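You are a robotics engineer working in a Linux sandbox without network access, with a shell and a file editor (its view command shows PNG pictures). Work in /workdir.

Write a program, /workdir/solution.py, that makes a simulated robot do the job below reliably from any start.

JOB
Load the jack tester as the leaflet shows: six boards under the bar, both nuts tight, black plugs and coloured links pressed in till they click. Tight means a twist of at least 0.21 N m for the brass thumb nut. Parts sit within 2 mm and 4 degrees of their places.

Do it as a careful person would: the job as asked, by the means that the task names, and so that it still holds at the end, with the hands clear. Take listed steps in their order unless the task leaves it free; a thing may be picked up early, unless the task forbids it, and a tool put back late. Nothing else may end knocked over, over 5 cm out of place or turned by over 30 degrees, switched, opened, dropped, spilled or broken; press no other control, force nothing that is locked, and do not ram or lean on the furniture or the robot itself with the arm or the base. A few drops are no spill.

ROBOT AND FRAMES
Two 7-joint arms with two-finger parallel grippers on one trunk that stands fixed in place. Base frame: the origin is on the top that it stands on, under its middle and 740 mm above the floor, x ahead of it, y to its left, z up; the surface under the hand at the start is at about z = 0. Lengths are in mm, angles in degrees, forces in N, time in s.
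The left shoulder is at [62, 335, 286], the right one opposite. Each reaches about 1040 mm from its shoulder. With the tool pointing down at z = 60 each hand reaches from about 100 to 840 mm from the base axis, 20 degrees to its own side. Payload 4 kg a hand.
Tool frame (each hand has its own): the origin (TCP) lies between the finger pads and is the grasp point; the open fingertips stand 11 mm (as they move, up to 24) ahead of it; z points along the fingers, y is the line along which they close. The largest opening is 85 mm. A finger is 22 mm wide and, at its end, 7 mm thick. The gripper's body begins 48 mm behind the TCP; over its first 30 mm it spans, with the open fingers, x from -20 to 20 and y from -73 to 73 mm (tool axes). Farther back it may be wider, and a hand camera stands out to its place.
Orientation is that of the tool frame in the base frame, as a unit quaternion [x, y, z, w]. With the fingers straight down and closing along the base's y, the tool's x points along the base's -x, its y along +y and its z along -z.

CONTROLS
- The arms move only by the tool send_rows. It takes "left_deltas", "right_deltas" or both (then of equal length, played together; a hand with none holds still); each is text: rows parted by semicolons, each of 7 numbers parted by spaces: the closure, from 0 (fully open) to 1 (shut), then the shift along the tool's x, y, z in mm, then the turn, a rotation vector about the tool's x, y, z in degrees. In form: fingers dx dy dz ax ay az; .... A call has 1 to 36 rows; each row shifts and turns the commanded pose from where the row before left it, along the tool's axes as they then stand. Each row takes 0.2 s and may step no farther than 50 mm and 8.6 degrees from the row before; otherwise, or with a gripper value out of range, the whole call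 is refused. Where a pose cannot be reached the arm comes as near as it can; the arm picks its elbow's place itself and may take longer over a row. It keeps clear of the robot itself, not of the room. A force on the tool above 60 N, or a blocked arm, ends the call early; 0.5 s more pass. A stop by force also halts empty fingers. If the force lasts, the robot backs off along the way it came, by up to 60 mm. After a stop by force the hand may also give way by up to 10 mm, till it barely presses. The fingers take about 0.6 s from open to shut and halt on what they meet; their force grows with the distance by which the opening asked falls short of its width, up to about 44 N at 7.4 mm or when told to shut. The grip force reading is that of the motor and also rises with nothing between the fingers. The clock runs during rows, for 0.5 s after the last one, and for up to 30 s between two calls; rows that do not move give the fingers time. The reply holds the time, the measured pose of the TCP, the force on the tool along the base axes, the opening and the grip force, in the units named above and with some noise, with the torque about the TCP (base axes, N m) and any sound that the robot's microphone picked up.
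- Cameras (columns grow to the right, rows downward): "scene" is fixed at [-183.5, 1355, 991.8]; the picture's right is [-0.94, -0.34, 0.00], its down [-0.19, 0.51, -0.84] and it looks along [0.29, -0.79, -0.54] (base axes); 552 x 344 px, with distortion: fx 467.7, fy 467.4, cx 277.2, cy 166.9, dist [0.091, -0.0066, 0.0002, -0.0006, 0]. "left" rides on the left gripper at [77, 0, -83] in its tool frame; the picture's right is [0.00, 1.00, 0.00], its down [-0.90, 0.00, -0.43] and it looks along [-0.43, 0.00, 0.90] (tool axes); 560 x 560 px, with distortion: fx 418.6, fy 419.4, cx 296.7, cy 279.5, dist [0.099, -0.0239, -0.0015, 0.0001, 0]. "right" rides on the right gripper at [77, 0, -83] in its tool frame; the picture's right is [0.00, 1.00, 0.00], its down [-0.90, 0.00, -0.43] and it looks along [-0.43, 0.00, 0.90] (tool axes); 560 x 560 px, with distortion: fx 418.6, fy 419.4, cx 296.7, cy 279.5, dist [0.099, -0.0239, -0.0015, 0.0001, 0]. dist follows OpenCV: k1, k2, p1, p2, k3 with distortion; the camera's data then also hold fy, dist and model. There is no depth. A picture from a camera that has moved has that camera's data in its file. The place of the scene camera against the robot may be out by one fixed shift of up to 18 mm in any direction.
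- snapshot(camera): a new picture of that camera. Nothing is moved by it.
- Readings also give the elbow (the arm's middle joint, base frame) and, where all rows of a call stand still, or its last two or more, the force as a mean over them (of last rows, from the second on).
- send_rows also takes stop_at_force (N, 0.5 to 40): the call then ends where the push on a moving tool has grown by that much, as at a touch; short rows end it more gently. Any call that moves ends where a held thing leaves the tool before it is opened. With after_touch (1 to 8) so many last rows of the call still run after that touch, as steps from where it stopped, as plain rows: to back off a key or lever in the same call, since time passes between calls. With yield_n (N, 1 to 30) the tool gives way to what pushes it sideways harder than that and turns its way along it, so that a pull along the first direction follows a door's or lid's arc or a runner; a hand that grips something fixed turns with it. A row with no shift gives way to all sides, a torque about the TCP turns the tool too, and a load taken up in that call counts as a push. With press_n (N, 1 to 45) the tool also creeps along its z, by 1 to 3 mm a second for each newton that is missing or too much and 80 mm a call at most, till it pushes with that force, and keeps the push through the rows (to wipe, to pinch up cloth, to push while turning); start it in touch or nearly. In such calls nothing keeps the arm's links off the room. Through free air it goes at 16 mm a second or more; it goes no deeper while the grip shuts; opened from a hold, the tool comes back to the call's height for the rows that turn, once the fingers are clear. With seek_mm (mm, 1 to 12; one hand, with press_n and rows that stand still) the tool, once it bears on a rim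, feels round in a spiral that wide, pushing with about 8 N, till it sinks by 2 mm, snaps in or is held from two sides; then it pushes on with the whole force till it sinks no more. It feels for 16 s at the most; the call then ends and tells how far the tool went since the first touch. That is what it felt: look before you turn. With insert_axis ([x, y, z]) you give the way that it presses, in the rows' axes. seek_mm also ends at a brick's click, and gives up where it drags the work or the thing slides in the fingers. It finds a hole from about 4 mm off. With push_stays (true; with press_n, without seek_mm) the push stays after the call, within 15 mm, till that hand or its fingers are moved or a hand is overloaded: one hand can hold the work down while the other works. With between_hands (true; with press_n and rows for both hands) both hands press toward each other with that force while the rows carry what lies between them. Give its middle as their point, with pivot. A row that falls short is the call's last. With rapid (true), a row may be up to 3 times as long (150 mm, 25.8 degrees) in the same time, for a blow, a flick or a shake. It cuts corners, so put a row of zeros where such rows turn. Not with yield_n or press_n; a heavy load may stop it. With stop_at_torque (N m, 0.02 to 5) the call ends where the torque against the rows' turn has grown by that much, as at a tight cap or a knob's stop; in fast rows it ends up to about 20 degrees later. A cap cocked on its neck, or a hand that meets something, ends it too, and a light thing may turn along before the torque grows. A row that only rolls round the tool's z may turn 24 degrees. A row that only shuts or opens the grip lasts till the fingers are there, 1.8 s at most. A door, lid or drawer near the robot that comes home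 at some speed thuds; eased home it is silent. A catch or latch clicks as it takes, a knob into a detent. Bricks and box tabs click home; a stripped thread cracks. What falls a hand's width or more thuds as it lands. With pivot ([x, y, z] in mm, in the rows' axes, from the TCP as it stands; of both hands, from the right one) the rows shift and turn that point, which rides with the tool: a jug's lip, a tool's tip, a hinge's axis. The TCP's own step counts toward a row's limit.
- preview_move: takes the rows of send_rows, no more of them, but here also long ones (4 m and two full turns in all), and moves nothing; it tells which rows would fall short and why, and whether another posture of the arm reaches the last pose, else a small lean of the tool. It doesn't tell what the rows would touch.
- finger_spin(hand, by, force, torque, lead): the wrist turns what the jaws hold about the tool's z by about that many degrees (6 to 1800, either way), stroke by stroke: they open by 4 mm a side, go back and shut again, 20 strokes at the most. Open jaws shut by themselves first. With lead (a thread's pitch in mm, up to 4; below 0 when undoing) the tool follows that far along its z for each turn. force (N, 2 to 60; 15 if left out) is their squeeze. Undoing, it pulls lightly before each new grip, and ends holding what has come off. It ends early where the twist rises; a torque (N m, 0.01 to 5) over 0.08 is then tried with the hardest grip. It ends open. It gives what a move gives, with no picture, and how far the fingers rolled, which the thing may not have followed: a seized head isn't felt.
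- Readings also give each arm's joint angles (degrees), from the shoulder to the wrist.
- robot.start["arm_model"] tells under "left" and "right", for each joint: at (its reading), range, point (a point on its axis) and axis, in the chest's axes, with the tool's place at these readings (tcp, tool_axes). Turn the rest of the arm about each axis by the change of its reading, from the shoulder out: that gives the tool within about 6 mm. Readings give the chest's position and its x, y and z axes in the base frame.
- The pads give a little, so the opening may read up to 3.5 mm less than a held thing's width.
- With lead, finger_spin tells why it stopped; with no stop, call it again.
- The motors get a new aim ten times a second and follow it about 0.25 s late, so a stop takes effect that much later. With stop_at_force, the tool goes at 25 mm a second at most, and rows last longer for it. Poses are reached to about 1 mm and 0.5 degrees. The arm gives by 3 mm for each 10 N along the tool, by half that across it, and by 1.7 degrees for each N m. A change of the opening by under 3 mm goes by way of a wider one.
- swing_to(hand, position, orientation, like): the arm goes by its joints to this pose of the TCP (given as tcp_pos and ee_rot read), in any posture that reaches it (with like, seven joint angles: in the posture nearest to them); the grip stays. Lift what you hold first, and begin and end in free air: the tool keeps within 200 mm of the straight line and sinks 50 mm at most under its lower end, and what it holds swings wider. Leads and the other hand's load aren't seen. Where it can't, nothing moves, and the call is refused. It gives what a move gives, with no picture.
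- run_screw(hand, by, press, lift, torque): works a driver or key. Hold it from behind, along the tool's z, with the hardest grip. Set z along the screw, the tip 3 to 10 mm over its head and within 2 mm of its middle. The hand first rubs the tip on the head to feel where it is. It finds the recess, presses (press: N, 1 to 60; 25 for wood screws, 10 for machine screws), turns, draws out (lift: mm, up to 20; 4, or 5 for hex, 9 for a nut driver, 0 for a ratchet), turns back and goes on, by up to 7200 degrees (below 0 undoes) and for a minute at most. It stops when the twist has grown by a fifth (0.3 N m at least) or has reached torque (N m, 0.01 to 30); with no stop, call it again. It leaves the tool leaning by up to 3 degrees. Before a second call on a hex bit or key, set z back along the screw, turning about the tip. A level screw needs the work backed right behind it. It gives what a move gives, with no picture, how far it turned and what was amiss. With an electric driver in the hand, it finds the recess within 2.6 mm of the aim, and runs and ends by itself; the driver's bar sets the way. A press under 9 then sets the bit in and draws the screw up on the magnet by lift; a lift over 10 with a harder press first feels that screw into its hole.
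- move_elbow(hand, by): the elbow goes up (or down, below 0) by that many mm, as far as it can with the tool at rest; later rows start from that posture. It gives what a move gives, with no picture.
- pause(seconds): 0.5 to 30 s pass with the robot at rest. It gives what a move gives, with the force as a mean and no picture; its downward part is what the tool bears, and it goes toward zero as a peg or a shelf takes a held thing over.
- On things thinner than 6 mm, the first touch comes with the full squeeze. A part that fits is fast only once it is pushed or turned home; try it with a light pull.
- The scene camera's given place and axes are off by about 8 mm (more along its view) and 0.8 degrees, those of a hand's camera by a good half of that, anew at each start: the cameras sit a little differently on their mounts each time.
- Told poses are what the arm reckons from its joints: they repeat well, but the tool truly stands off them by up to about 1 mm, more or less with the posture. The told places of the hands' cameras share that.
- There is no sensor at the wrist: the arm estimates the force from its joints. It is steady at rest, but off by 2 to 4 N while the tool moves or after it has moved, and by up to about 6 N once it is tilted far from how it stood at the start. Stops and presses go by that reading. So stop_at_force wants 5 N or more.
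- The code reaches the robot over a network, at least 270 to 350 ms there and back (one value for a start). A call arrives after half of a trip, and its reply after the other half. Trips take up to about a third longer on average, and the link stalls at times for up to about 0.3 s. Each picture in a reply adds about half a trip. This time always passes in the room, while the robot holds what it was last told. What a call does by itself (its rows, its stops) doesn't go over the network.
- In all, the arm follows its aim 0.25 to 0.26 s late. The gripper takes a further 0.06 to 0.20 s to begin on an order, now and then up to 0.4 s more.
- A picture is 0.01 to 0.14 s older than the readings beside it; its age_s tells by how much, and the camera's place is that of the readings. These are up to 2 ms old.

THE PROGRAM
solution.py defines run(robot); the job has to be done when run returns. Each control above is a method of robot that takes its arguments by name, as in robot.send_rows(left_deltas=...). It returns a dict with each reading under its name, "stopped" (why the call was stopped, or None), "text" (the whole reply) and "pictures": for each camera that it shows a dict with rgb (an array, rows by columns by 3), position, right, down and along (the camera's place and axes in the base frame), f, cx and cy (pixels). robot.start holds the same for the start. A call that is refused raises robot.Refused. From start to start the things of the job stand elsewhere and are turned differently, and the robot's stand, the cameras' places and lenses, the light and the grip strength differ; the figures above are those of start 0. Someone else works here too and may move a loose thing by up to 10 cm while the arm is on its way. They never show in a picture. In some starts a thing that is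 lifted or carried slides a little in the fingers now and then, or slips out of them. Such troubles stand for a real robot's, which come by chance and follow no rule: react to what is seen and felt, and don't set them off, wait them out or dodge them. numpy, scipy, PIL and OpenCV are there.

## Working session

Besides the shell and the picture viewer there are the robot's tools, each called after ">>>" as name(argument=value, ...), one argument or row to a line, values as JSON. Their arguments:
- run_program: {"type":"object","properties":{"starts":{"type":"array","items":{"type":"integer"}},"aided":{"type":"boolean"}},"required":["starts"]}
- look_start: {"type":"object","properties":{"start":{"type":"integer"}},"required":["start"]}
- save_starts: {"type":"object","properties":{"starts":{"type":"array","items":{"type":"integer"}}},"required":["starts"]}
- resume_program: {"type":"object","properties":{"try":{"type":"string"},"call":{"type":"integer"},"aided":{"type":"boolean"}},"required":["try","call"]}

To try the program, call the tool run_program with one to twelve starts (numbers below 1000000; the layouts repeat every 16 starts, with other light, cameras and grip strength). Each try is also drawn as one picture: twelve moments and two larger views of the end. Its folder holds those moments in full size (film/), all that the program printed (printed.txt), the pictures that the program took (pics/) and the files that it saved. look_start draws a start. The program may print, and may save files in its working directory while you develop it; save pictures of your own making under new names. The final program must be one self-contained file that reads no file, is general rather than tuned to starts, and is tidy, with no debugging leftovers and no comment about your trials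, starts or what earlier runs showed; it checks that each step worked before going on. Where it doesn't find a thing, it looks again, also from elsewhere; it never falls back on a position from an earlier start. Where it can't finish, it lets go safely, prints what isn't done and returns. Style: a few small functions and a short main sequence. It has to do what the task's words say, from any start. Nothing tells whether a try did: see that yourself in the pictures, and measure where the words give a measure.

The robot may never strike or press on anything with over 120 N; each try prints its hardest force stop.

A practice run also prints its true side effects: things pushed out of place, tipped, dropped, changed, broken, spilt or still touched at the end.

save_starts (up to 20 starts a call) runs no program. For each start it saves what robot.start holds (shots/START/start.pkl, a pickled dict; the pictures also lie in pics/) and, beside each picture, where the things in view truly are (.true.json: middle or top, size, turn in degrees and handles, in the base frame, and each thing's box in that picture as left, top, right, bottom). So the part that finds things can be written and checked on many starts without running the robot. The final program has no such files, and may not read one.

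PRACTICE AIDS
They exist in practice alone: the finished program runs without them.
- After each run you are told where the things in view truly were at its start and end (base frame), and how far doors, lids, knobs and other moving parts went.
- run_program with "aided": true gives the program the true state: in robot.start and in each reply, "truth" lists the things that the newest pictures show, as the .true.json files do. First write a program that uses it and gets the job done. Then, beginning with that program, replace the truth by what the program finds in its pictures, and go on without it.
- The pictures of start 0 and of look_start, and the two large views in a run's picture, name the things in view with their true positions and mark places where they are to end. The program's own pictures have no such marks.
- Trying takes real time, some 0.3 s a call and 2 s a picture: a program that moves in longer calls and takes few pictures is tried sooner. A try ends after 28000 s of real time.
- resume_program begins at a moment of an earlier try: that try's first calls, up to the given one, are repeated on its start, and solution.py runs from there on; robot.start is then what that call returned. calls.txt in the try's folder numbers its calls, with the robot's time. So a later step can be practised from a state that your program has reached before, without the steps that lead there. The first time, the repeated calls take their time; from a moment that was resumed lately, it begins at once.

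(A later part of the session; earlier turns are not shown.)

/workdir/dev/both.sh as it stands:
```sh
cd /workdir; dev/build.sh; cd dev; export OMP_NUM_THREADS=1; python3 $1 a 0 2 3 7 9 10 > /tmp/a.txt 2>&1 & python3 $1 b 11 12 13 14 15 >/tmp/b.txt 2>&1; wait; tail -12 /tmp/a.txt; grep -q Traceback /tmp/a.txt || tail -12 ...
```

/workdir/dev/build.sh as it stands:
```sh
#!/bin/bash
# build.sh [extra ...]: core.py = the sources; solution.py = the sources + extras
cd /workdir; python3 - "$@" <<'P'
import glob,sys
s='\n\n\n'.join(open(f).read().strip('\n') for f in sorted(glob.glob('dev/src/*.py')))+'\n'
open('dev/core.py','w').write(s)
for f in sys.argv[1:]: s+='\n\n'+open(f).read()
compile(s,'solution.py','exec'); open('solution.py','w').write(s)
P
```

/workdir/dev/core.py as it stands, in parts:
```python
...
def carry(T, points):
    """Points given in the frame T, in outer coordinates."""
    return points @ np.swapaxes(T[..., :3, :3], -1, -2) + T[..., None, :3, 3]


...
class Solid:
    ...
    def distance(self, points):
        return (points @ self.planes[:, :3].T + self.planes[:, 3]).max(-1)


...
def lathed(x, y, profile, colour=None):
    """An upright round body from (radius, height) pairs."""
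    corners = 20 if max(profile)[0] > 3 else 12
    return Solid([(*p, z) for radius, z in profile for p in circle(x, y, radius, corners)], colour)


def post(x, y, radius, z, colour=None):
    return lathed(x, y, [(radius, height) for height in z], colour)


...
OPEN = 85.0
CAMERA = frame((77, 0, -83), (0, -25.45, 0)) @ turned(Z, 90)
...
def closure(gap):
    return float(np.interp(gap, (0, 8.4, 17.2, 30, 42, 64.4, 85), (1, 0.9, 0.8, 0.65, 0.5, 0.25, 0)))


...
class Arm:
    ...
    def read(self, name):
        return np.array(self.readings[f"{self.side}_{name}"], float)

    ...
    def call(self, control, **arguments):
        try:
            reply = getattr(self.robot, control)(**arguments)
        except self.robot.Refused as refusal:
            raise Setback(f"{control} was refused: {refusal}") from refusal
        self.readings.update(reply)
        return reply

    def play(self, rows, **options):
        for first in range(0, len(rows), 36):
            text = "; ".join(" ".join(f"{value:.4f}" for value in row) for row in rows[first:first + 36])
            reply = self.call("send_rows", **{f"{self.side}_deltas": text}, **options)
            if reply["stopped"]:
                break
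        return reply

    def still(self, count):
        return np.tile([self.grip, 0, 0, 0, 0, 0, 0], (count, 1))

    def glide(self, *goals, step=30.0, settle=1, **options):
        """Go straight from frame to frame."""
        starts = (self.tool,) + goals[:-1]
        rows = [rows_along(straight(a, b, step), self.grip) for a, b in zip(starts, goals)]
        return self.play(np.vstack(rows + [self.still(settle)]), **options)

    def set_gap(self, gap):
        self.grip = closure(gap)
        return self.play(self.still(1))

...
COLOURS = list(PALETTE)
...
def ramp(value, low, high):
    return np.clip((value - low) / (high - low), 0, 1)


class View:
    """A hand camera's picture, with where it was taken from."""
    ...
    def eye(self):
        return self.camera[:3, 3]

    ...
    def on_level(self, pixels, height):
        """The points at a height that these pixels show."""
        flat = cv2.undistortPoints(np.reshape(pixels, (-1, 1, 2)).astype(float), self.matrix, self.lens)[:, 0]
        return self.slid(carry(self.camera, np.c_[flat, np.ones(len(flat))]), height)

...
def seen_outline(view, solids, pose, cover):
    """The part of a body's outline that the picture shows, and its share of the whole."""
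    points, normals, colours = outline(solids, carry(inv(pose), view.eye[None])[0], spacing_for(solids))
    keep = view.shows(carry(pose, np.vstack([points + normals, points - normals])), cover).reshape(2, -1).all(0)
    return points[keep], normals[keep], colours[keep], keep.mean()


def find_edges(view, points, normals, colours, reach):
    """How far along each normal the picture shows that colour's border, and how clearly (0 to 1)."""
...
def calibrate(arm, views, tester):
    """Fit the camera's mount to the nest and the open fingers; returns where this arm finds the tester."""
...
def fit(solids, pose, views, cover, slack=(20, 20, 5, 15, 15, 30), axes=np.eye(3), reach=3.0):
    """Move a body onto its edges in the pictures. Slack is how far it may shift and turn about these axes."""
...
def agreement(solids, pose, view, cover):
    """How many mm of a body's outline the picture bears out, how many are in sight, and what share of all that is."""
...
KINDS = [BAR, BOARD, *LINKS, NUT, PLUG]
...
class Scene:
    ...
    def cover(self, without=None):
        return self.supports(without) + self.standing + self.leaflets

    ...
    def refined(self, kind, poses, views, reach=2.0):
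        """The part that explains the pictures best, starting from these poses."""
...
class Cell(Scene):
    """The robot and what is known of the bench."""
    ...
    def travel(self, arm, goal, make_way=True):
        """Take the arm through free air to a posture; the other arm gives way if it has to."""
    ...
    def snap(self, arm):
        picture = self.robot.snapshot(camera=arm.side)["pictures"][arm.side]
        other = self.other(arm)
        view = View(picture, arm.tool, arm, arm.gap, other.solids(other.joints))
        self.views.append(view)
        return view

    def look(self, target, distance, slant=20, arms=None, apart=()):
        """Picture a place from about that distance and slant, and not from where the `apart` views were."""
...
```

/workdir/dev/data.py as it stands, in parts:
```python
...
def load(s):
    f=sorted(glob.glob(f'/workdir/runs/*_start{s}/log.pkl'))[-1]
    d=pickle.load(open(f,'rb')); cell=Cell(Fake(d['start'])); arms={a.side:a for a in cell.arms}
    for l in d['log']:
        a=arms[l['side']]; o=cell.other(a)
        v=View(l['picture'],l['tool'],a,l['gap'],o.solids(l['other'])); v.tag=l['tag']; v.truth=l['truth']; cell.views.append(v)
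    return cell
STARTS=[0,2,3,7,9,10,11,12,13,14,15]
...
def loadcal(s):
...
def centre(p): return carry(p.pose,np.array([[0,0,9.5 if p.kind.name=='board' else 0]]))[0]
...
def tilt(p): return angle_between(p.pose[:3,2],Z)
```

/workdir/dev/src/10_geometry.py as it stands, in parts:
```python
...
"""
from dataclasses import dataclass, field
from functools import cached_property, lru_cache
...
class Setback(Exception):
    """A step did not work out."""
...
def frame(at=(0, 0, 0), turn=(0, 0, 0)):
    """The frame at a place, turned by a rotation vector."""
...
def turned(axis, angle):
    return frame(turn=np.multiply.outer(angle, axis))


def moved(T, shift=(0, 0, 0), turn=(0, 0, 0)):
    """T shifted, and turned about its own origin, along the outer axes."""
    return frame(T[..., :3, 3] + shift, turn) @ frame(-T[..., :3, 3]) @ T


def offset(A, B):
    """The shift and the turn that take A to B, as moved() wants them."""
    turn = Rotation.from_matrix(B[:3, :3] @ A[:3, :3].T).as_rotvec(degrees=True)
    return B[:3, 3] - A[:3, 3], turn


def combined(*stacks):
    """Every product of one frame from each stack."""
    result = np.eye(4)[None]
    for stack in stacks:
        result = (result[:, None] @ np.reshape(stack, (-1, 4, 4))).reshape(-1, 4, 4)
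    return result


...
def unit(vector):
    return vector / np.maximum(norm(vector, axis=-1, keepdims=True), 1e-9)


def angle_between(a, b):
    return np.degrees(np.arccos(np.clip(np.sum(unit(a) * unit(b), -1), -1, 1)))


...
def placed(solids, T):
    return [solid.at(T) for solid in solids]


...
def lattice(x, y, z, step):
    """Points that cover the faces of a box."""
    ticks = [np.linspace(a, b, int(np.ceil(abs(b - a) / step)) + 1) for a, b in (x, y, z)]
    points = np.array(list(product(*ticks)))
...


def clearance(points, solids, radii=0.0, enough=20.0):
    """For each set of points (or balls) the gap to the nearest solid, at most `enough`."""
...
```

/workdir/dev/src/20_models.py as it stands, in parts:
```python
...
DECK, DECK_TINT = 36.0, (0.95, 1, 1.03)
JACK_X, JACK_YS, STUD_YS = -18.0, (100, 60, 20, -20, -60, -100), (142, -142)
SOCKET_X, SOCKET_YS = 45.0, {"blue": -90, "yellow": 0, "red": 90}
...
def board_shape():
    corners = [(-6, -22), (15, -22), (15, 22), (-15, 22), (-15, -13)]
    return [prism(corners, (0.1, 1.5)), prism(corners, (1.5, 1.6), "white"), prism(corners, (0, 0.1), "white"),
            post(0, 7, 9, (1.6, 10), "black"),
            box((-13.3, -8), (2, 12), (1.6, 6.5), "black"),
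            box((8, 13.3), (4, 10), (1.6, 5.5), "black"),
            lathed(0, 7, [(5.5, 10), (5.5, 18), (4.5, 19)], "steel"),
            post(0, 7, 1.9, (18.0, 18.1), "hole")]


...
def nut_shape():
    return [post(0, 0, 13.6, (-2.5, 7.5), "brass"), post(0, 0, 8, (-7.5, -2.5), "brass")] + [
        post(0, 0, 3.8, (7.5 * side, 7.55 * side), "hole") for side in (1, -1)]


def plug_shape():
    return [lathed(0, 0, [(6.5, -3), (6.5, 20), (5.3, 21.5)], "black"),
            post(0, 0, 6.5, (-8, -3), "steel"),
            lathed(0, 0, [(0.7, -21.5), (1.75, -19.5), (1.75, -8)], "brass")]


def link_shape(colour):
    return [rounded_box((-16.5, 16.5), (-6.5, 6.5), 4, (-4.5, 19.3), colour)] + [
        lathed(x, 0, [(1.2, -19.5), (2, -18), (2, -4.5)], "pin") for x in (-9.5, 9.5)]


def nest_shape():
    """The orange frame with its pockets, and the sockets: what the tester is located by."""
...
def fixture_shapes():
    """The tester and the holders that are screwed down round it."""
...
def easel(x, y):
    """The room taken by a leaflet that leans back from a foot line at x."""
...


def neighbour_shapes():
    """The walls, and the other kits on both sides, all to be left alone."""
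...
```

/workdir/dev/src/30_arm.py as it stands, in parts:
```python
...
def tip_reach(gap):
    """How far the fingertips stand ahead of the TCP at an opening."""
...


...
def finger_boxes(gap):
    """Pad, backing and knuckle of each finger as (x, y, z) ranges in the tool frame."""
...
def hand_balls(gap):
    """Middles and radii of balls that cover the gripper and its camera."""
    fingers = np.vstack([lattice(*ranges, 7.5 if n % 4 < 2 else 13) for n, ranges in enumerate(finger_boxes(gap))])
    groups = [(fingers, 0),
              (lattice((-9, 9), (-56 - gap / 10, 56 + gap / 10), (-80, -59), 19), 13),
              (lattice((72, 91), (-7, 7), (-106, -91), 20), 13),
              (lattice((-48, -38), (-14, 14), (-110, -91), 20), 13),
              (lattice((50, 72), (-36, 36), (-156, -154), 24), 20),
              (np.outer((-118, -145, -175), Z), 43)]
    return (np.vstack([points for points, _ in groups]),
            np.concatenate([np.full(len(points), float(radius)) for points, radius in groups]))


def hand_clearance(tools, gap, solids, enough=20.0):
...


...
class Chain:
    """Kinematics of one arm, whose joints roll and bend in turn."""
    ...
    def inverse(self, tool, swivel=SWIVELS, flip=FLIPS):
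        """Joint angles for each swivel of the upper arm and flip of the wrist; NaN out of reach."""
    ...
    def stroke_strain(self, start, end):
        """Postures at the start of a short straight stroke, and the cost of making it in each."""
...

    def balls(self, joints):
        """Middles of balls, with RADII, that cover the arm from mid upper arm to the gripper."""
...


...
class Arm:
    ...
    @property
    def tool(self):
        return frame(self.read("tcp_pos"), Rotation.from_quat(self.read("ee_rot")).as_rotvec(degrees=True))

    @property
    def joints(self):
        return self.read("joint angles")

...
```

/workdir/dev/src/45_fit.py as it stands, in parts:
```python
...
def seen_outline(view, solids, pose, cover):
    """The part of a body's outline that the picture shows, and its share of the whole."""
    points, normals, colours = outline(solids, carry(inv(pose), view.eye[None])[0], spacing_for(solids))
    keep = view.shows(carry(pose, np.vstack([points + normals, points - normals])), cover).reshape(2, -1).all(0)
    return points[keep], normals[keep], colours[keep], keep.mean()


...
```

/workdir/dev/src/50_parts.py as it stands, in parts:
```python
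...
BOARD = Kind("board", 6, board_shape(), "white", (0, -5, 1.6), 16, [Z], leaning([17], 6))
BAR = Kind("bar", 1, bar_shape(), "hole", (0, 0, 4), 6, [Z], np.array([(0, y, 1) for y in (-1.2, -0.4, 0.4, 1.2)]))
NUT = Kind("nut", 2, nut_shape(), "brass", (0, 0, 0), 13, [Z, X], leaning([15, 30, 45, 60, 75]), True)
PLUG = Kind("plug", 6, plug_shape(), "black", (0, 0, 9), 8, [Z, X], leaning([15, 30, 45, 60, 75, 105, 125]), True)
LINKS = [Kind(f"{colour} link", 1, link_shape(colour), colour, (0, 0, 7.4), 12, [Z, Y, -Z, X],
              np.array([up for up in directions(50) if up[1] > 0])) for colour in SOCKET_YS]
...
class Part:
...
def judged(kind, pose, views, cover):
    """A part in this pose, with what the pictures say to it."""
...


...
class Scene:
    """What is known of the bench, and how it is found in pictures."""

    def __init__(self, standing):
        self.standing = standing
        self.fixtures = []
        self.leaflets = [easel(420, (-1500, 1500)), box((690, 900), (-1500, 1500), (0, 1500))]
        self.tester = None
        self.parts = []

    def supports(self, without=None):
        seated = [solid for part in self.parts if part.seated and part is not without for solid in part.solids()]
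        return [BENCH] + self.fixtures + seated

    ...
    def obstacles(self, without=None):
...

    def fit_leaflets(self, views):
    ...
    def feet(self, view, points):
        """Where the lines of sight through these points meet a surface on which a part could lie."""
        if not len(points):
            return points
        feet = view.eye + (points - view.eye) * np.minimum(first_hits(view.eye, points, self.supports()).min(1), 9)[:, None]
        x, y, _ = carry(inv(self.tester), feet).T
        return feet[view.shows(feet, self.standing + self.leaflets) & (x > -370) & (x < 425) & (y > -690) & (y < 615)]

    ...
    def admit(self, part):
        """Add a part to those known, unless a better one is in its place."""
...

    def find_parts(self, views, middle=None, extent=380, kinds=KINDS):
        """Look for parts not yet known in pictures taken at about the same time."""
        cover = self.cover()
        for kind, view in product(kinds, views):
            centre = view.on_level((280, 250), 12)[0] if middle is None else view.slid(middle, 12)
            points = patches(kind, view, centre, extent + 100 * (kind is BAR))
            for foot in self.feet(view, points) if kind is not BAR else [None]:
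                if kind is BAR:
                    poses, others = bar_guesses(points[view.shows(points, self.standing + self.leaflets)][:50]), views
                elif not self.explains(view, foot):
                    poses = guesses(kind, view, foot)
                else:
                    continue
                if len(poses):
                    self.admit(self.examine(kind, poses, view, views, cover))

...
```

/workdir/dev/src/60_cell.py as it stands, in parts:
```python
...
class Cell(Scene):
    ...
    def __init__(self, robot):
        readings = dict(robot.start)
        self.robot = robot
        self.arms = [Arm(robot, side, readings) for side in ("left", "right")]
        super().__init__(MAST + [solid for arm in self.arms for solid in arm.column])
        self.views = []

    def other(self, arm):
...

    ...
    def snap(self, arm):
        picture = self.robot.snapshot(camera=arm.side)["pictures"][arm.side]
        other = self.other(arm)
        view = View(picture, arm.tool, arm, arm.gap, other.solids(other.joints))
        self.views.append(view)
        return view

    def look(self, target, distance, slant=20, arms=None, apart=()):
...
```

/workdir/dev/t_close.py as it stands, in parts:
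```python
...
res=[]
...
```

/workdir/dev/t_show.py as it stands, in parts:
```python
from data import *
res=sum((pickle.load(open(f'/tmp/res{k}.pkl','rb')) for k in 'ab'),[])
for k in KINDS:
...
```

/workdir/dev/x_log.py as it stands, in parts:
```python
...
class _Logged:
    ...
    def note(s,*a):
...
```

View /workdir/view/a.jpg

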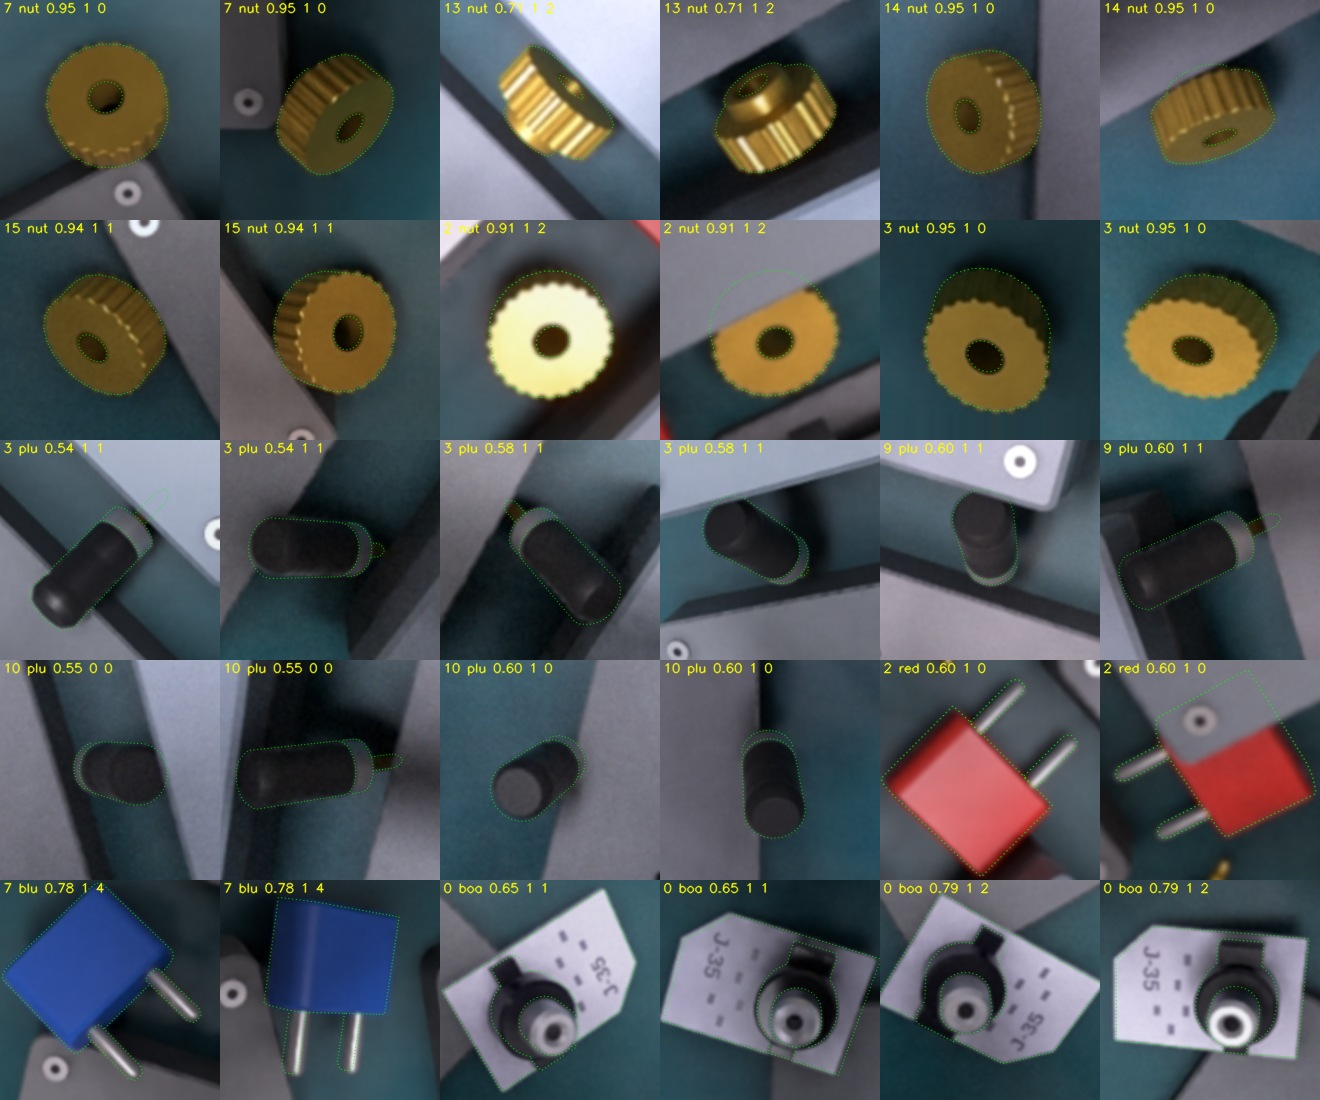

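```bash
cd /workdir && python3 - <<'P'
s=open('dev/src/20_models.py').read()
s=s.replace('''[(6.5, -3), (6.5, 20), (5.3, 21.5)], "black")''','''[(6.5, -3), (6.5, 19.8), (5, 21.5)], "black")''').replace('''(-8, -3), "steel")''','''(-8, -3), "pin")''')
s=s.replace("post(0, 7, 9,","post(0, 8, 9,").replace("lathed(0, 7,","lathed(0, 8,").replace("post(0, 7, 1.9","post(0, 8, 1.9").replace("(2, 12)","(3, 13)").replace("(4, 10), (1.6","(5, 11), (1.6").replace('(4.5, 19)], "steel")','(4.5, 19)], "pin")')
open('dev/src/20_models.py','w').write(s)
P
cat > dev/t_dim.py <<'P'
from data import *
res=sum((pickle.load(open(f'/tmp/res{k}.pkl','rb')) for k in 'ab'),[])
K={k.name:k for k in KINDS}; R={}; SC={}
for s in STARTS:
    cell=loadcal(s); cell.leaflets=[]
    for r in res:
        if r[0]!=s or len(r[7])<2 or r[3]>4: continue
        k=K[r[1]]; vs=[cell.views[i] for i in r[7]]; p=cell.refined(k,[r[6]],vs)
        if not p: continue
        SC.setdefault(k.name[-4:],[]).append(p.score)
        for v in vs:
            P,N,C,_=seen_outline(v,k.shape,p.pose,cell.cover()); m,sc,c=find_edges(v,carry(p.pose,P),N@p.pose[:3,:3].T,C,4)
            own=np.array([abs(so.distance(P))+(9 if not so.colour else 9*(COLOURS.index(so.colour)!=C)) for so in k.shape]).argmin(0)
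            for n in set(own): R.setdefault((k.name[-4:],n),[]).append(np.c_[N,m/sc,c][own==n])
for k in sorted(R):
    q=np.vstack(R[k]); f=(q[:,4]>.6).mean(); q=q[q[:,4]>.6]; A=np.c_[q[:,:2],abs(q[:,:2]),np.maximum(q[:,2],0),np.minimum(q[:,2],0)]
    if k[0]=='bar' and k[1] not in(1,2,7,8,9): continue
    if k[0] in('nut','plug'): A=np.c_[np.hypot(*q[:,:2].T),A[:,4:]]
    w=np.ones(len(q))
    for i in range(5): co=np.linalg.lstsq(np.vstack([A*w[:,None],np.eye(A.shape[1])]),np.r_[q[:,3]*w,np.zeros(A.shape[1])],rcond=None)[0]; e=q[:,3]-A@co; w=1/np.sqrt(1+(e/.3)**2)
    print(k[0],k[1],len(q),'%.2f'%f,co,'%.2f'%np.median(abs(e)))
print({k:np.round(np.percentile(v,(0,50)),2).tolist() for k,v in SC.items()})
P
dev/build.sh; cd dev; python3 t_dim.py
```

```text
bar 1 492 1.00 [ 0.06  0.   -0.18 -0.13  0.17 -0.09] 0.05
bar 2 29 1.00 [-0.04 -0.07  0.05  0.01 -0.13  0.01] 0.10
bar 7 39 1.00 [-0.03 -0.01  0.07  0.   -0.16 -0.  ] 0.11
bar 8 18 1.00 [-0.02  0.03 -0.05  0.01 -0.08  0.03] 0.14
bar 9 22 1.00 [ 0.06 -0.05  0.05 -0.04 -0.25  0.01] 0.14
link 0 1073 0.98 [-0.02 -0.   -0.03 -0.02 -0.03  0.12] 0.12
link 1 104 0.77 [ 0.4   1.32 -0.92 -0.24  0.05  0.08] 0.29
link 2 121 0.85 [-0.08  0.39 -0.46 -0.26  0.18  0.42] 0.40
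nut 0 1150 1.00 [ 0.2  -0.18  0.12] 0.15
nut 1 45 1.00 [-0.21  0.    0.12] 0.17
nut 2 293 0.96 [0.37 0.03 0.01] 0.13
nut 3 11 0.73 [0.16 0.82 0.5 ] 0.35
oard 1 2096 1.00 [-0.03  0.01  0.14  0.11 -0.08  0.07] 0.12
oard 3 586 0.99 [-0.02  0.01  0.14  0.28 -0.02  0.37] 0.20
oard 4 297 0.93 [-0.   -0.11  0.   -0.14 -0.3   0.16] 0.17
oard 5 224 0.96 [ 0.16  0.03  0.16 -0.25 -0.69 -0.08] 0.14
oard 6 623 0.94 [-0.01  0.03 -0.05 -0.03 -0.37  0.8 ] 0.22
plug 0 1227 0.89 [-0.18 -0.29  0.09] 0.19
plug 1 350 0.69 [ 0.02  0.13 -0.05] 0.14
plug 2 258 0.90 [-0.16 -0.12 -0.08] 0.15
{'oard': [0.64, 0.83], 'bar': [0.87, 0.96], 'plug': [0.62, 0.65], 'link': [0.59, 0.81], 'nut': [0.71, 0.95]}
```

```bash
cd /workdir
python3 - <<'P'
s=open('dev/src/20_models.py').read()
s=s.replace('''(4.5, 19)], "pin"),
            post(0, 8, 1.9, (18.0, 18.1), "hole")]''','''(4.5, 18.8)], "pin")]''').replace("13.6, (-2.5","13.8, (-2.5").replace("post(0, 0, 3.8,","post(0, 0, 4.15,")
s=s.replace("[(6.5, -3), (6.5, 19.8), (5, 21.5)]","[(6.4, -3), (6.4, 19.6), (4.8, 21.3)]").replace("[(1.2, -19.5), (2, -18), (2, -4.5)]","[(1, -19.5), (1.7, -18), (1.7, -4.5)]")
open('dev/src/20_models.py','w').write(s)
s=open('dev/src/45_fit.py').read()
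s=s.replace("colours[keep], keep.mean()","colours[keep], keep.sum() / max(len(keep), 1)")
open('dev/src/45_fit.py','w').write(s)
s=open('dev/src/30_arm.py').read()
s=s.replace('''    fingers = np.vstack([lattice(*ranges, 7.5 if n % 4 < 2 else 13) for n, ranges in enumerate(finger_boxes(gap))])
''','''    fingers = np.vstack([lattice(*ranges, step) for ranges, step in zip(finger_boxes(gap), 2 * (4.5, 6.5, 13, 13))])
''')
s=s.replace('''    def tool(self):
        return frame(''','''    def tool(self):
        return self.correction @ self.told

    @property
    def told(self):
        return frame(''')
open('dev/src/30_arm.py','w').write(s)
s=open('dev/src/60_cell.py').read()
s=s.replace('''        view = View(picture, arm.tool, arm, arm.gap, other.solids(other.joints))
        self.views.append(view)
        return view
''','''        return View(picture, arm.told, arm, arm.gap, other.solids(other.joints))
''').replace("        self.views = []\n","")
open('dev/src/60_cell.py','w').write(s)
P
cat > dev/src/70_plan.py <<'P'
# ---------------------------------------------------------------- planning grips

HOVER = 70.0
ROLLS, HALF_TURN = turned(Z, np.arange(0, 360, 15)), turned(Z, np.array([0, 180]))
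ALL_TILTS = np.arange(-165, 181, 15)


class Hold:
    """A pair of faces that a part can be gripped by.

    In each of the frames the fingers close along y and reach down to z = 0. The face is given by its
    ranges of x and z there; `share` is how much of it the pads cover in a good grip.
    """

    def __init__(self, frames, width, face, share, tilts, cost=0.0):
        tilts = np.array(tilts)
        height = 11 * (np.abs(np.sin(np.radians(tilts))) + np.abs(np.cos(np.radians(tilts))))
        tools = frame(np.outer(height, Z)) @ turned(Y, 180 + tilts) @ frame((11 - tip_reach(width)) * Z)
        self.tools = combined(frames, tools)
        self.faces = np.repeat(carry(frames, lattice(face[0], (0, 0), face[1], 2)), len(tilts), 0)
        self.width, self.share, self.cost = width, share, cost

    def firmness(self, tools, faces):
        x, _, z = np.moveaxis(carry(inv(tools), faces), -1, 0)
        depth = np.minimum(11 - np.abs(x), tip_reach(self.width) - z)
        return np.minimum(1, ramp(depth, 0.5, 3).mean(-1) / self.share)


def holds_of(kind):
    sideways, endways = turned(Z, 90), turned(X, 90)
    if kind is BOARD:
        return [Hold(combined(frame((0, 8, 10.9)), ROLLS), 11, ((0, 0), (0, 7)), 0.65, [0, -15, 15, -30, 30]),
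                Hold(combined(frame((0, 4, -9)), sideways, HALF_TURN), 30, ((-17, 17), (10, 10)), 0.4, ALL_TILTS, 5)]
    if kind is BAR:
        frames = combined(turned(X, np.array([0, 180])), frame([(x, 0, -6) for x in (0, -20, 20, -40, 40)]), HALF_TURN)
        return [Hold(frames, 26, ((-10, 10), (2, 10)), 0.6, [0, -15, 15, -30, 30]),
                Hold(combined(HALF_TURN, endways, frame(-4 * Z), HALF_TURN), 8, ((-10, 10), (0, 17)), 0.6, [0, -30, 30], 5)]
    if kind is NUT:
        return [Hold(combined(frame(-3 * Z), ROLLS), 28, ((0, 0), (1, 10)), 0.7, ALL_TILTS),
                Hold(combined(ROLLS, endways, frame(-6 * Z), HALF_TURN), 15, ((-6, 6), (0, 12)), 0.5, [0], 5)]
    if kind is PLUG:
        return [Hold(combined(frame(-5 * Z), ROLLS), 13, ((0, 0), (-2, 24)), 0.5, ALL_TILTS),
                Hold(combined(ROLLS, endways, frame([(x, 0, -5) for x in (0, -7, 7)]), HALF_TURN), 43, ((0, 0), (5, 5)), 1, [0], 6)]
    return [Hold(HALF_TURN, 13, ((-12, 12), (0, 19)), 0.4, ALL_TILTS),
            Hold(combined(sideways, HALF_TURN), 33, ((-2, 2), (0, 19)), 0.5, ALL_TILTS, 1),
            Hold(combined(HALF_TURN, endways, frame(-5 * Z), HALF_TURN), 39, ((-8, 8), (5, 5)), 1, [0], 6)]


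@dataclass(eq=False)
class Seat:
    """Where a part belongs: its equally good poses there, and how high above them it is lined up."""
    kind: Kind
    poses: np.ndarray
    height: float
    lean: float  # how far from upright the hand may be as it puts the part in
    part: Part = None


def seats_on(tester):
    """All seats in the leaflet's order."""
    def at(x, y, z, yaw, *turns):
        return combined(tester @ frame((x, y, z), yaw * Z), *turns)

    return ([Seat(BOARD, at(JACK_X - 8, y, DECK, -90), 12, 32) for y in JACK_YS]
            + [Seat(BAR, at(JACK_X, 0, DECK + 14, 90, HALF_TURN, turned(X, np.array([0, 180]))), 24, 32)]
            + [Seat(NUT, at(JACK_X, y, DECK + 25.5, 0, ROLLS), 16, 6) for y in STUD_YS]
            + [Seat(PLUG, at(JACK_X, y, DECK + 27, 0, ROLLS), 19, 66) for y in JACK_YS]
            + [Seat(link, at(SOCKET_X, SOCKET_YS[link.colour], DECK + 6.5, 90, HALF_TURN), 21, 66) for link in LINKS])


@dataclass(eq=False)
class Grip:
    cost: float
    tool: np.ndarray
    width: float
    gap: float
    arm: Arm = None
    joints: np.ndarray = None  # the posture in which the hand hovers before it


def levelled(part):
    """The part's pose, a round one rolled about its own axis till its y axis is level."""
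    roll = np.degrees(np.arctan2(part.pose[2, 1], part.pose[2, 0])) if part.kind.round else 0
    return part.pose @ turned(Z, roll)


def free_grips(part, solids, spare):
    """The grips on a part that leave the hand some room to spare, each as deep as it can be."""
    pose, grips = levelled(part), []
    for hold, margin in product(holds_of(part.kind), (5, 2)):
        tools, faces, gap = pose @ hold.tools, carry(pose, hold.faces), hold.width + 2 * margin
        closing = frame((tip_reach(hold.width) - tip_reach(gap)) * Z)
        fine = (tools[:, 2, 2] < -0.42) & (np.abs(tools[:, 2, 1]) < 0.8)
        tools, faces = tools[fine], faces[fine]
        room = np.full(len(tools), -np.inf)
        for least_lift in (0, 0, 1.5, 2, 3, 3, 0):
            tight = (room < spare) & (hold.firmness(tools, faces) > 0.35)
            room[tight] = hand_clearance(tools[tight] @ closing, gap, solids, 4)
            tight &= room < spare
            ups = unit(Z - tools[tight, 2, 1, None] * tools[tight, :3, 1])
            tools[tight, :3, 3] += ups * np.maximum(spare + 0.1 - room[tight], least_lift)[:, None]
        firmness = hold.firmness(tools, faces)
        fine = (room >= spare) & (firmness > 0.35)
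        tools, firmness = tools[fine], firmness[fine]
        way = np.array([hand_clearance(tools @ frame(-back * Z), gap, solids, 8) for back in (6, 15, 30, 50, HOVER)])
        cost = (hold.cost + 3 * (1 - firmness) + (5 - margin) / 4 + (8 - way.mean(0)) / 3 + 5 * np.abs(tools[:, 2, 1])
                + 2 * (1 + tools[:, 2, 2]) + np.maximum(0, norm(tools[:, :2, 3] - pose[:2, 3], axis=1) - 15) / 15)
        grips += [Grip(cost[n], tools[n], hold.width, gap) for n in np.flatnonzero(way.min(0) >= spare)]
    return grips


def best_posture(cell, arm, starts, ends, solids, like):
    """For straight strokes: the cheapest posture at the start of each that keeps the arm clear, and its cost."""
    joints, cost = arm.chain.stroke_strain(starts, ends)
    cost = cost + np.nan_to_num(norm(joints - like, axis=-1)) / 150
    possible = np.isfinite(cost)
    room = clearance(arm.chain.balls(arm.chain.inverse(ends)[possible]), solids, Chain.RADII, 30)
    cost[possible] += np.where(room < 8, np.inf, (30 - room) / 15)
    pick = np.arange(len(cost)), cost.argmin(1)
    return joints[pick], cost[pick]


def placing(cell, arm, part, in_hand, gap, seat, like):
    """The cheapest way to bring a part, so held, to a seat: cost, the part's pose there and the posture above it."""
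    solids, tools = cell.obstacles(part), seat.poses @ inv(in_hand)
    tools = tools[angle_between(tools[:, :3, 2], -Z) < seat.lean]
    room = np.minimum(hand_clearance(tools, gap, solids, 8), hand_clearance(tools @ frame(-30 * Z), gap, solids, 8))
    tools, room = tools[room > 0.8], room[room > 0.8]
    if not len(tools):
        return np.inf, None, None
    joints, cost = best_posture(cell, arm, moved(tools, (seat.height + 25) * Z), tools, solids, like)
    cost += (8 - room) / 8 + 3 * (1 + tools[:, 2, 2]) - tools[:, 2, 0]
    best = cost.argmin()
    return cost[best], tools[best] @ in_hand, joints[best]


def best_grip(cell, part, seat, solids, spare=1.0):
    """The grip by which a part is best taken to a seat in one go, or None."""
    grips, options = free_grips(part, solids, spare), []
    grips = [grip for grip in grips
             if angle_between((seat.poses @ inv(part.pose) @ grip.tool)[:, :3, 2], -Z).min() < seat.lean]
    if not grips:
        return None
    tools = np.array([grip.tool for grip in grips])
    for arm in cell.arms:
        joints, cost = best_posture(cell, arm, tools @ frame(-HOVER * Z), tools, solids, arm.joints)
        options += [replace(grip, cost=grip.cost + cost[n], arm=arm, joints=joints[n])
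                    for n, grip in enumerate(grips) if np.isfinite(cost[n])]
    best, least = None, np.inf
    for n, grip in enumerate(sorted(options, key=lambda grip: grip.cost)[:80]):
        if grip.cost > least or (best and n > 25):
            break
        cost = grip.cost + placing(cell, grip.arm, part, inv(grip.tool) @ part.pose, grip.width + 8, seat, grip.joints)[0]
        if cost < least:
            best, least = grip, cost
    return best
P
sed -i 's/import dataclass, field/import dataclass, field, replace/' dev/src/10_geometry.py
cat > dev/t_plan.py <<'P'
from data import *
import os
for s in map(int,sys.argv[2:]):
    cell=loadcal(s); cell.fit_leaflets([v for v in cell.views if v.tag!='close'])
    f=f'/tmp/parts{s}.pkl'; K={k.name:k for k in KINDS}
    if not os.path.exists(f):
        cell.find_parts(cell.views[::-1]); pickle.dump([(p.kind.name,p.pose,p.score) for p in cell.parts],open(f,'wb'))
    cell.parts=[Part(K[n],P,sc) for n,P,sc in pickle.load(open(f,'rb'))]
    seats=seats_on(cell.tester); o=[]; t0=time.time()
    for seat in seats:
        c=[p for p in cell.parts if p.kind is seat.kind and not p.seated]
        if not c: o.append(seat.kind.name[:2]+'?'); cell.parts.append(Part(seat.kind,seat.poses[0],seated=True)); continue
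        p=max(c,key=lambda p:p.score); g=best_grip(cell,p,seat,cell.obstacles(p))
        if g:
            _,Q,j=placing(cell,g.arm,p,inv(g.tool)@p.pose,g.width+8,seat,g.joints); U=Q@inv(p.pose)@g.tool
            o.append(f"{p.kind.name[:2]}{g.arm.side[0].upper()}{angle_between(g.tool[:3,2],-Z):.0f}/{np.sign(U[2,0])*angle_between(U[:3,2],-Z):.0f}")
        else: o.append(f"[{p.kind.name[:3]} {(p.pose-cell.tester)[:3,3].round().astype(int).tolist()} t{tilt(p):.0f} n{len(free_grips(p,cell.obstacles(p),1))}]")
        p.pose=seat.poses[0]; p.seated=True
    print(s,'%.0fs'%(time.time()-t0),*o)
P
bash dev/both.sh t_plan.py
```

```text
Traceback (most recent call last):
  File "/workdir/dev/t_plan.py", line 4, in <module>
    cell=loadcal(s); cell.fit_leaflets([v for v in cell.views if v.tag!='close'])
  File "/workdir/dev/data.py", line 39, in loadcal
    cell=load(s); T=cell.tester=tester0(s)
  File "/workdir/dev/data.py", line 15, in load
    v=View(l['picture'],l['tool'],a,l['gap'],o.solids(l['other'])); v.tag=l['tag']; v.truth=l['truth']; cell.views.append(v)
                                                                                                        ^^^^^^^^^^
AttributeError: 'Cell' object has no attribute 'views'
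```

```bash
cd /workdir && sed -i "s/cell=Cell(Fake(d\['start'\])); /cell=Cell(Fake(d['start'])); cell.views=[]; /" dev/data.py && bash dev/both.sh t_plan.py
```

```text
0 2s boL11/-0 boL0/-0 boR0/-0 boL14/-15 boR3/15 boL0/-0 [bar [171, -55, 7] t10 n0] nuR0/-0 [nut [-110, -199, 14] t90 n43] [plu [-97, -102, 7] t90 n6] [plu [98, -49, 7] t90 n12] [plu [-226, -42, 7] t90 n32] plR30/60 plL30/60 plL45/45 blL30/30 yeL32/30 reL40/30
2 2s boL0/-0 boL0/-0 boL9/-0 boL0/-0 boR15/-15 boR0/-0 baR0/-0 nuR1/-0 nuR6/-0 [plu [121, -337, 6] t90 n22] plR30/60 plL30/60 [plu [-37, -345, 6] t90 n38] [plu [217, -270, 7] t90 n24] plL30/60 blR15/15 yeR15/15 [red [93, -168, 6] t90 n0]
3 2s boL0/-0 boL0/-0 boL0/-0 boR0/-0 boR0/-0 boL0/-0 baR0/-0 nuR6/-0 nuR0/-0 [plu [-113, -98, 7] t90 n46] plR6/30 plL7/45 plR45/-45 plR30/60 plR45/-45 blR3/-0 yeR16/15 reL17/15
7 2s boL0/-0 boL10/-0 boL0/-0 boR0/-0 boR0/-0 boR15/-15 baL0/-0 [nut [-135, -331, 7] t0 n132] nuL44/-0 [plu [68, -180, 6] t90 n0] plR30/60 [plu [-155, 36, 6] t90 n60] [plu [-185, -94, 6] t90 n52] plL31/60 [plu [181, -65, 7] t90 n20] [blu [89, -335, 16] t104 n4] yeR15/15 reL17/15
9 2s boL0/-0 boR15/15 boL12/-0 boR0/-0 boL29/15 bo? baL4/-0 nuL0/-0 nuL0/-0 plR32/60 plR47/45 plR32/60 [plu [268, -293, 8] t92 n66] [plu [-240, -121, 7] t91 n16] plL35/-0 blL15/15 yeR51/-45 reL16/15
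10 2s boL1/-0 boL0/-0 boR0/-0 boR15/15 boR0/-0 boL2/-0 baR0/-0 nuL0/-0 nuR14/-0 plR6/30 plL30/-60 plL31/60 plL12/15 [plu [-60, -344, 6] t90 n18] [plu [40, -358, 6] t90 n4] blL0/-0 yeR13/15 reL30/30
11 2s boL30/-30 boL7/15 boL15/15 boL19/-0 boR30/30 boL1/-0 [bar [170, -162, 7] t12 n0] nuL0/-0 nuR13/-0 plL22/60 [plu [-90, -106, 6] t90 n0] [plu [127, -168, 6] t90 n40] plL45/45 [plu [-38, -180, 6] t90 n0] plR17/15 blR1/-0 yeR24/45 [red [-122, -234, 9] t89 n18]
12 2s boL0/-0 boL0/-0 boL0/-0 boL0/-0 boR15/15 boL1/-0 baL0/-0 nuL0/-0 [nut [-116, -220, 7] t0 n40] [plu [-122, 13, 6] t90 n40] plR30/60 plR30/60 [plu [137, -248, 7] t90 n33] [plu [178, 1, 6] t90 n16] plL33/60 blR0/-0 yeL15/15 reR16/15
13 2s boL0/-0 boL0/-0 boL11/-0 boL1/-0 boL15/15 boL15/15 baL15/-15 [nut [-36, -181, 14] t90 n0] nuR0/-0 [plu [-86, -377, 18] t90 n43] [plu [301, -201, 5] t91 n8] plL30/60 plR45/45 plR51/-0 [plu [-204, -230, 6] t90 n51] blR15/15 yeL27/30 reL15/15
14 2s boL0/-0 boL0/-0 boL0/-0 boL0/-0 boL0/-0 bo? baL0/-0 [nut [-106, -276, 11] t43 n86] [nut [-49, -336, 7] t4 n3] [plu [68, -177, 6] t90 n22] plL30/-60 plR30/60 [plu [-253, -272, 6] t90 n15] plR29/30 plR30/60 [blu [90, -7, 20] t2 n0] yeR44/45 reL32/45
15 2s boR0/-0 boL1/-0 boR16/15 boL16/15 boR31/30 boL0/-0 baL0/-0 [nut [117, -293, 10] t40 n104] nuL6/-0 [plu [-116, -266, 6] t90 n29] plL30/60 [plu [128, -194, 6] t91 n24] plL31/60 plL31/60 [plu [-190, -82, 8] t91 n24] blL14/15 yeL16/30 reL15/15
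```

```bash
cd /workdir && cat > dev/src/65_look.py <<'P'
# ---------------------------------------------------------------- finding things

def tester_in(view):
    """The tester's frame, roughly, if the picture shows its whole nest."""
    nest, (red, _, blue) = nest_shape(), np.moveaxis(np.log(view.rgb + np.float32(6)), -1, 0)
    for level in (0.5, 0.3, 0.15):
        for contour in cv2.findContours(np.uint8(red - blue > level), cv2.RETR_LIST, cv2.CHAIN_APPROX_SIMPLE)[0]:
            if cv2.contourArea(contour) < 2000:
                continue
            middle, size, yaw = cv2.minAreaRect(view.on_level(contour, DECK + 2)[:, :2].astype(np.float32))
            if abs(max(size) - 253) < 20 and abs(min(size) - 62) < 10:
                poses = frame((*middle, 0), (yaw + 90 * (size[0] > size[1])) * Z) @ turned(Z, np.array([0, 180])) @ frame(26 * X)
                for pose in poses:
                    borne, length, _ = agreement(nest[-6:], fit(nest, pose, [view], [], (20, 20, 20, 1, 1, 5), reach=6), view, [])
                    if borne > 0.3 * length:
                        return pose
    return None


def find_tester(cell):
    here = np.mean([arm.tool[1, 3] for arm in cell.arms])
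    for slant, y in product((20, 40), (here, 0, 250, 500, -250, -500)):
        with suppress(Setback):
            tester = tester_in(cell.look(np.array([300, y, DECK]), 480, slant))
            if tester is not None:
                return tester
    raise Setback("the tester is not in sight")


def learn_station(cell):
    """Find the tester, calibrate both cameras on it and map what stands round it. Returns the pictures."""
    cell.set_tester(find_tester(cell))
    target, views, found = carry(cell.tester, np.array([(-10, 0, 45)]))[0], [], []
    for arm in cell.arms:
        for _ in range(3):
            own, arm.mount = [], CAMERA
            for _ in range(3):
                own.append(cell.look(target, 240, 30, [arm], own))
            tester = calibrate(arm, own, found[0] if found else cell.tester)
            borne, length, _ = np.array([agreement(nest_shape(), tester, view, []) for view in own]).T
            if (borne > 0.6 * length).all():
                break
        else:
            raise Setback(f"the {arm.side} camera could not be calibrated")
        views += own
        found.append(tester)
    shift, turn = offset(np.eye(4), moved(found[0], *np.divide(offset(*found), 2)))
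    cell.set_tester(frame(shift, turn * Z))
    for arm, tester in zip(cell.arms, found):
        arm.correction = cell.tester @ inv(tester)
    cell.fit_leaflets(views)
    return views


def survey(cell, views, slant=15):
    """Picture the whole work area and list the parts on it."""
    for x, y in ((130, -360), (-180, -360), (-180, -120), (110, -120), (110, 130), (-180, 130), (-160, 380), (110, 380)):
        with suppress(Setback):
            views.append(cell.look(carry(cell.tester, np.array([(x, y, 45)]))[0], 380, slant))
    cell.fit_leaflets(views)
    cell.find_parts(views[::-1])


def inspect(cell, part):
    """Look at a part and its neighbours closely from two sides. Returns the part as it is found now, or None."""
    target, views = part.middle + 6 * Z, []
    for slant in (20, 30):
        views.append(cell.look(target, 260 if part.kind is BAR else 170, slant, apart=views))
    cell.parts.remove(part)
    cell.review(views, target, 190 if part.kind is BAR else 90)
    near = [other for other in cell.loose(part.kind) if norm(other.middle - part.middle) < 30 and views[0] in other.views]
    return min(near, key=lambda other: norm(other.middle - part.middle), default=None)
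P
python3 - <<'P'
s=open('/workdir/dev/src/50_parts.py').read()
s=s.replace('''        self.standing = standing
''','''        self.robot_body = self.standing = robot_body
''').replace("def __init__(self, standing)","def __init__(self, robot_body)")
s=s.replace('''    def supports(self''','''    def set_tester(self, tester):
        self.tester, self.fixtures = tester, placed(fixture_shapes(), tester)
        self.standing = self.robot_body + placed(neighbour_shapes(), tester)
        self.leaflets = [easel(160, (-1000, 350)).at(tester)]

    def loose(self, kind=None):
        return [part for part in self.parts if not part.seated and kind in (part.kind, None)]

    def supports(self''')
s+='''
    def review(self, views, middle, extent):
        """Bring the list of parts round a place up to date."""
        cover = self.cover()
        for part in self.loose():
            if clearance(middle[None], part.solids(), enough=extent) < extent:
                now = judged(part.kind, part.pose, views, self.obstacles(part))
                if len(now.views) > 1:
                    self.parts.remove(part)
                    self.admit(self.refined(part.kind, [part.pose], views, 3))
        self.find_parts(views, middle, extent)
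'''.replace("        cover = self.cover()\n","")
s=s.replace('''            if clearance(middle[None], part.solids(), enough=extent) < extent:''','''            if part in self.parts and clearance(middle[None], part.solids(), enough=extent) < extent:''')
s=s.replace("(x > -370) & (x < 425)","(x > -345) & (x < 425)")
open('/workdir/dev/src/50_parts.py','w').write(s)
s=open('/workdir/dev/src/10_geometry.py').read()
s=s.replace("from dataclasses","from contextlib import suppress\nfrom dataclasses")
open('/workdir/dev/src/10_geometry.py','w').write(s)
P
cat > dev/x_phys.py <<'P'
def vec(T): return np.concatenate(offset(np.eye(4),T))
def measure_load(cell, arm):
    part, view = arm.load, cell.snap(arm)
    slack = (3, 0.3, 0.7, 0.5, 4, 4 if part.kind is BOARD else 0.5)
    pose = fit(part.kind.shape, view.tool @ part.in_hand, [view], cell.cover(), slack, view.tool[:3, :3], 2.5)
    j = judged(part.kind, pose, [view], cell.cover())
    note('in hand', np.concatenate(offset(part.in_hand, inv(view.tool) @ pose)), 'score %.2f' % j.score)
    if j.score > 0.45: part.in_hand = inv(view.tool) @ pose
    T = fit(nest_shape(), cell.tester, [view], [s for p in cell.parts if p.seated for s in p.solids()]+placed(part.kind.solids,pose), (1, 1, 0.2, 0.01, 0.01, 0.2), reach=2)
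    note('tester off', np.concatenate(offset(cell.tester, T)).round(2).tolist())
    return T @ inv(cell.tester)

def do(cell, seat):
    for part in sorted(cell.loose(seat.kind), key=lambda p: -p.score):
        if best_grip(cell, part, seat, cell.obstacles(part)): break
    else: raise Setback('no direct')
    part = inspect(cell, part)
    if not part: raise Setback('gone')
    grip = best_grip(cell, part, seat, cell.obstacles(part))
    if not grip: raise Setback('no grip')
    arm = grip.arm
    note(part.kind.name, vec(part.pose), 'score %.2f' % part.score, 'tilt', angle_between(grip.tool[:3, 2], -Z).round())
    arm.grip = closure(grip.gap)
    cell.travel(arm, grip.joints)
    view = cell.snap(arm)
    now = judged(part.kind, part.pose, [view], cell.cover())
    note('hover score %.2f' % now.score)
    if now.views and now.score < 0.3: arm.set_gap(OPEN); raise Setback('moved')
    arm.glide(grip.tool @ frame(-12 * Z), step=20)
    r = arm.glide(grip.tool, step=3, stop_at_force=8)
    note('at grip', vec(inv(grip.tool) @ arm.tool))
    arm.set_gap(0)
    part.in_hand = inv(arm.tool) @ part.pose; part.in_hand[1, 3] = (inv(grip.tool) @ part.pose)[1, 3]; arm.load = part
    arm.glide(moved(arm.tool, 60 * Z), step=12)
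    cost, goal, joints = placing(cell, arm, part, part.in_hand, grip.width + 8, seat, arm.joints)
    cell.travel(arm, joints)
    arm.glide(moved(goal, seat.height * Z) @ inv(part.in_hand), step=10)
    goal = measure_load(cell, arm) @ goal
    at = lambda h: moved(goal, h * Z) @ inv(part.in_hand)
    err = lambda: note('part off', np.concatenate(offset(goal, arm.tool @ part.in_hand)))
    err(); arm.glide(at(seat.height - 2), step=3); err()
    if part.kind in (BOARD, BAR):
        arm.glide(at(-3), step=1.5, stop_at_force=6); err()
        arm.play(arm.still(3)); err()
    elif part.kind is NUT:
        arm.glide(at(3), step=1, stop_at_force=6); err()
        arm.play(arm.still(3)); err()
        for k in range(4):
            r = arm.call('finger_spin', hand=arm.side, by=1800, force=15, torque=0.3, lead=1.25); err()
            if (arm.tool @ part.in_hand)[2,3]-goal[2,3] < 0.8 or 'twist' in r['text']: break
    else:
        axis = (-arm.tool[2, :3]).tolist()
        arm.glide(at(-1), step=1.5, stop_at_force=6); err()
        arm.play(arm.still(3)); err()
        cell.snap(arm)
        for k in range(10):
            r = arm.play(np.vstack([np.r_[arm.grip, np.multiply(axis, 1.5), 0, 0, 0], arm.still(2)])); err()
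            if 'click' in r['text'] or abs(arm.read('force')[2]) > 35: break
    cell.snap(arm)
    arm.set_gap(grip.width + 8); arm.load = None; part.pose = goal; part.seated = True
    arm.glide(arm.tool @ frame(-HOVER * Z), step=15)
    arm.set_gap(OPEN)
    view = cell.snap(arm)
    pose = fit(part.kind.shape, goal, [view], cell.cover(part))
    note('seated', np.concatenate(offset(goal, pose)), 'score %.2f' % judged(part.kind, pose, [view], cell.cover(part)).score)

def run(robot):
    cell = Cell(robot)
    survey(cell, learn_station(cell))
    note([(p.kind.name, round(p.score, 2)) for p in cell.parts])
    for seat in seats_on(cell.tester):
        for k in range(2):
            try: do(cell, seat); break
            except Setback as e:
                print(seat.kind.name, e)
                if any(a.load for a in cell.arms): return
P
dev/build.sh dev/x_phys.py dev/x_log.py
```

```text
(no output)
```

>>> run_program(
  starts=[1],
  aided=true,
)

```text
start 1: the program ran to its end; ended at 1123 s after 463 calls; force stops 0; side effects: none; picture: runs/008_start1/film.png
truly, at the start (base frame, mm): jack board middle [473.0, 268.0, 9.0], turned -154.0 degrees; jack board middle [258.0, 270.0, 15.0], turned 169.0 degrees; jack board middle [431.0, 386.0, 9.0], turned 109.0 degrees; jack board middle [172.0, 105.0, 9.0], turned 166.0 degrees; jack board middle [71.0, 153.0, 9.0], turned -20.0 degrees; jack board middle [479.0, 200.0, 9.0], turned 3.0 degrees; clamp bar middle [455.0, -5.0, 21.0], turned -90.0 degrees; brass thumb nut middle [168.0, -131.0, 8.0], turned 55.0 degrees; brass thumb nut middle [183.0, -330.0, 8.0], turned 147.0 degrees; black test plug middle [494.0, -79.0, 8.0], turned -93.0 degrees; black test plug middle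 [152.0, -6.0, 7.0], turned -111.0 degrees; black test plug middle [210.0, -192.0, 7.0], turned -105.0 degrees; black test plug middle [449.0, -277.0, 6.0], turned 1.0 degrees; black test plug middle [480.0, -239.0, 7.0], turned -73.0 degrees; black test plug middle [439.0, -192.0, 7.0], turned -122.0 degrees; red link plug middle [100.0, -253.0, 20.0], turned -134.0 degrees
truly, at the end (base frame, mm): jack board middle [289.0, 55.0, 45.0], turned -90.0 degrees; jack board middle [289.0, -105.0, 45.0], turned -90.0 degrees; jack board middle [289.0, -65.0, 45.0], turned -90.0 degrees; jack board middle [289.0, -25.0, 45.0], turned -90.0 degrees; jack board middle [289.0, 15.0, 45.0], turned -90.0 degrees; clamp bar middle [297.0, -6.0, 50.0], turned -90.0 degrees; brass thumb nut middle [297.0, 137.0, 62.0], turned 73.0 degrees; brass thumb nut middle [183.0, -330.0, 8.0], turned 147.0 degrees; black test plug middle [297.0, 94.0, 58.0], turned -91.0 degrees; black test plug middle [152.0, -6.0, 7.0], turned -111.0 degrees; black test plug middle [297.0, 55.0, 62.0], turned -49.0 degrees; black test plug middle [297.0, -25.0, 62.0], turned 77.0 degrees; black test plug middle [297.0, 15.0, 62.0], turned -60.0 degrees; black test plug middle [439.0, -192.0, 7.0], turned -122.0 degrees; red link plug middle [360.0, 85.0, 43.0], turned -90.0 degrees; yellow link plug middle [360.0, -5.0, 43.0], turned 90.0 degrees
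board gone
nut no direct
nut no direct
plug no direct
plug no direct
plug no direct
plug no direct
real 1110 s, cpu 49 s
```

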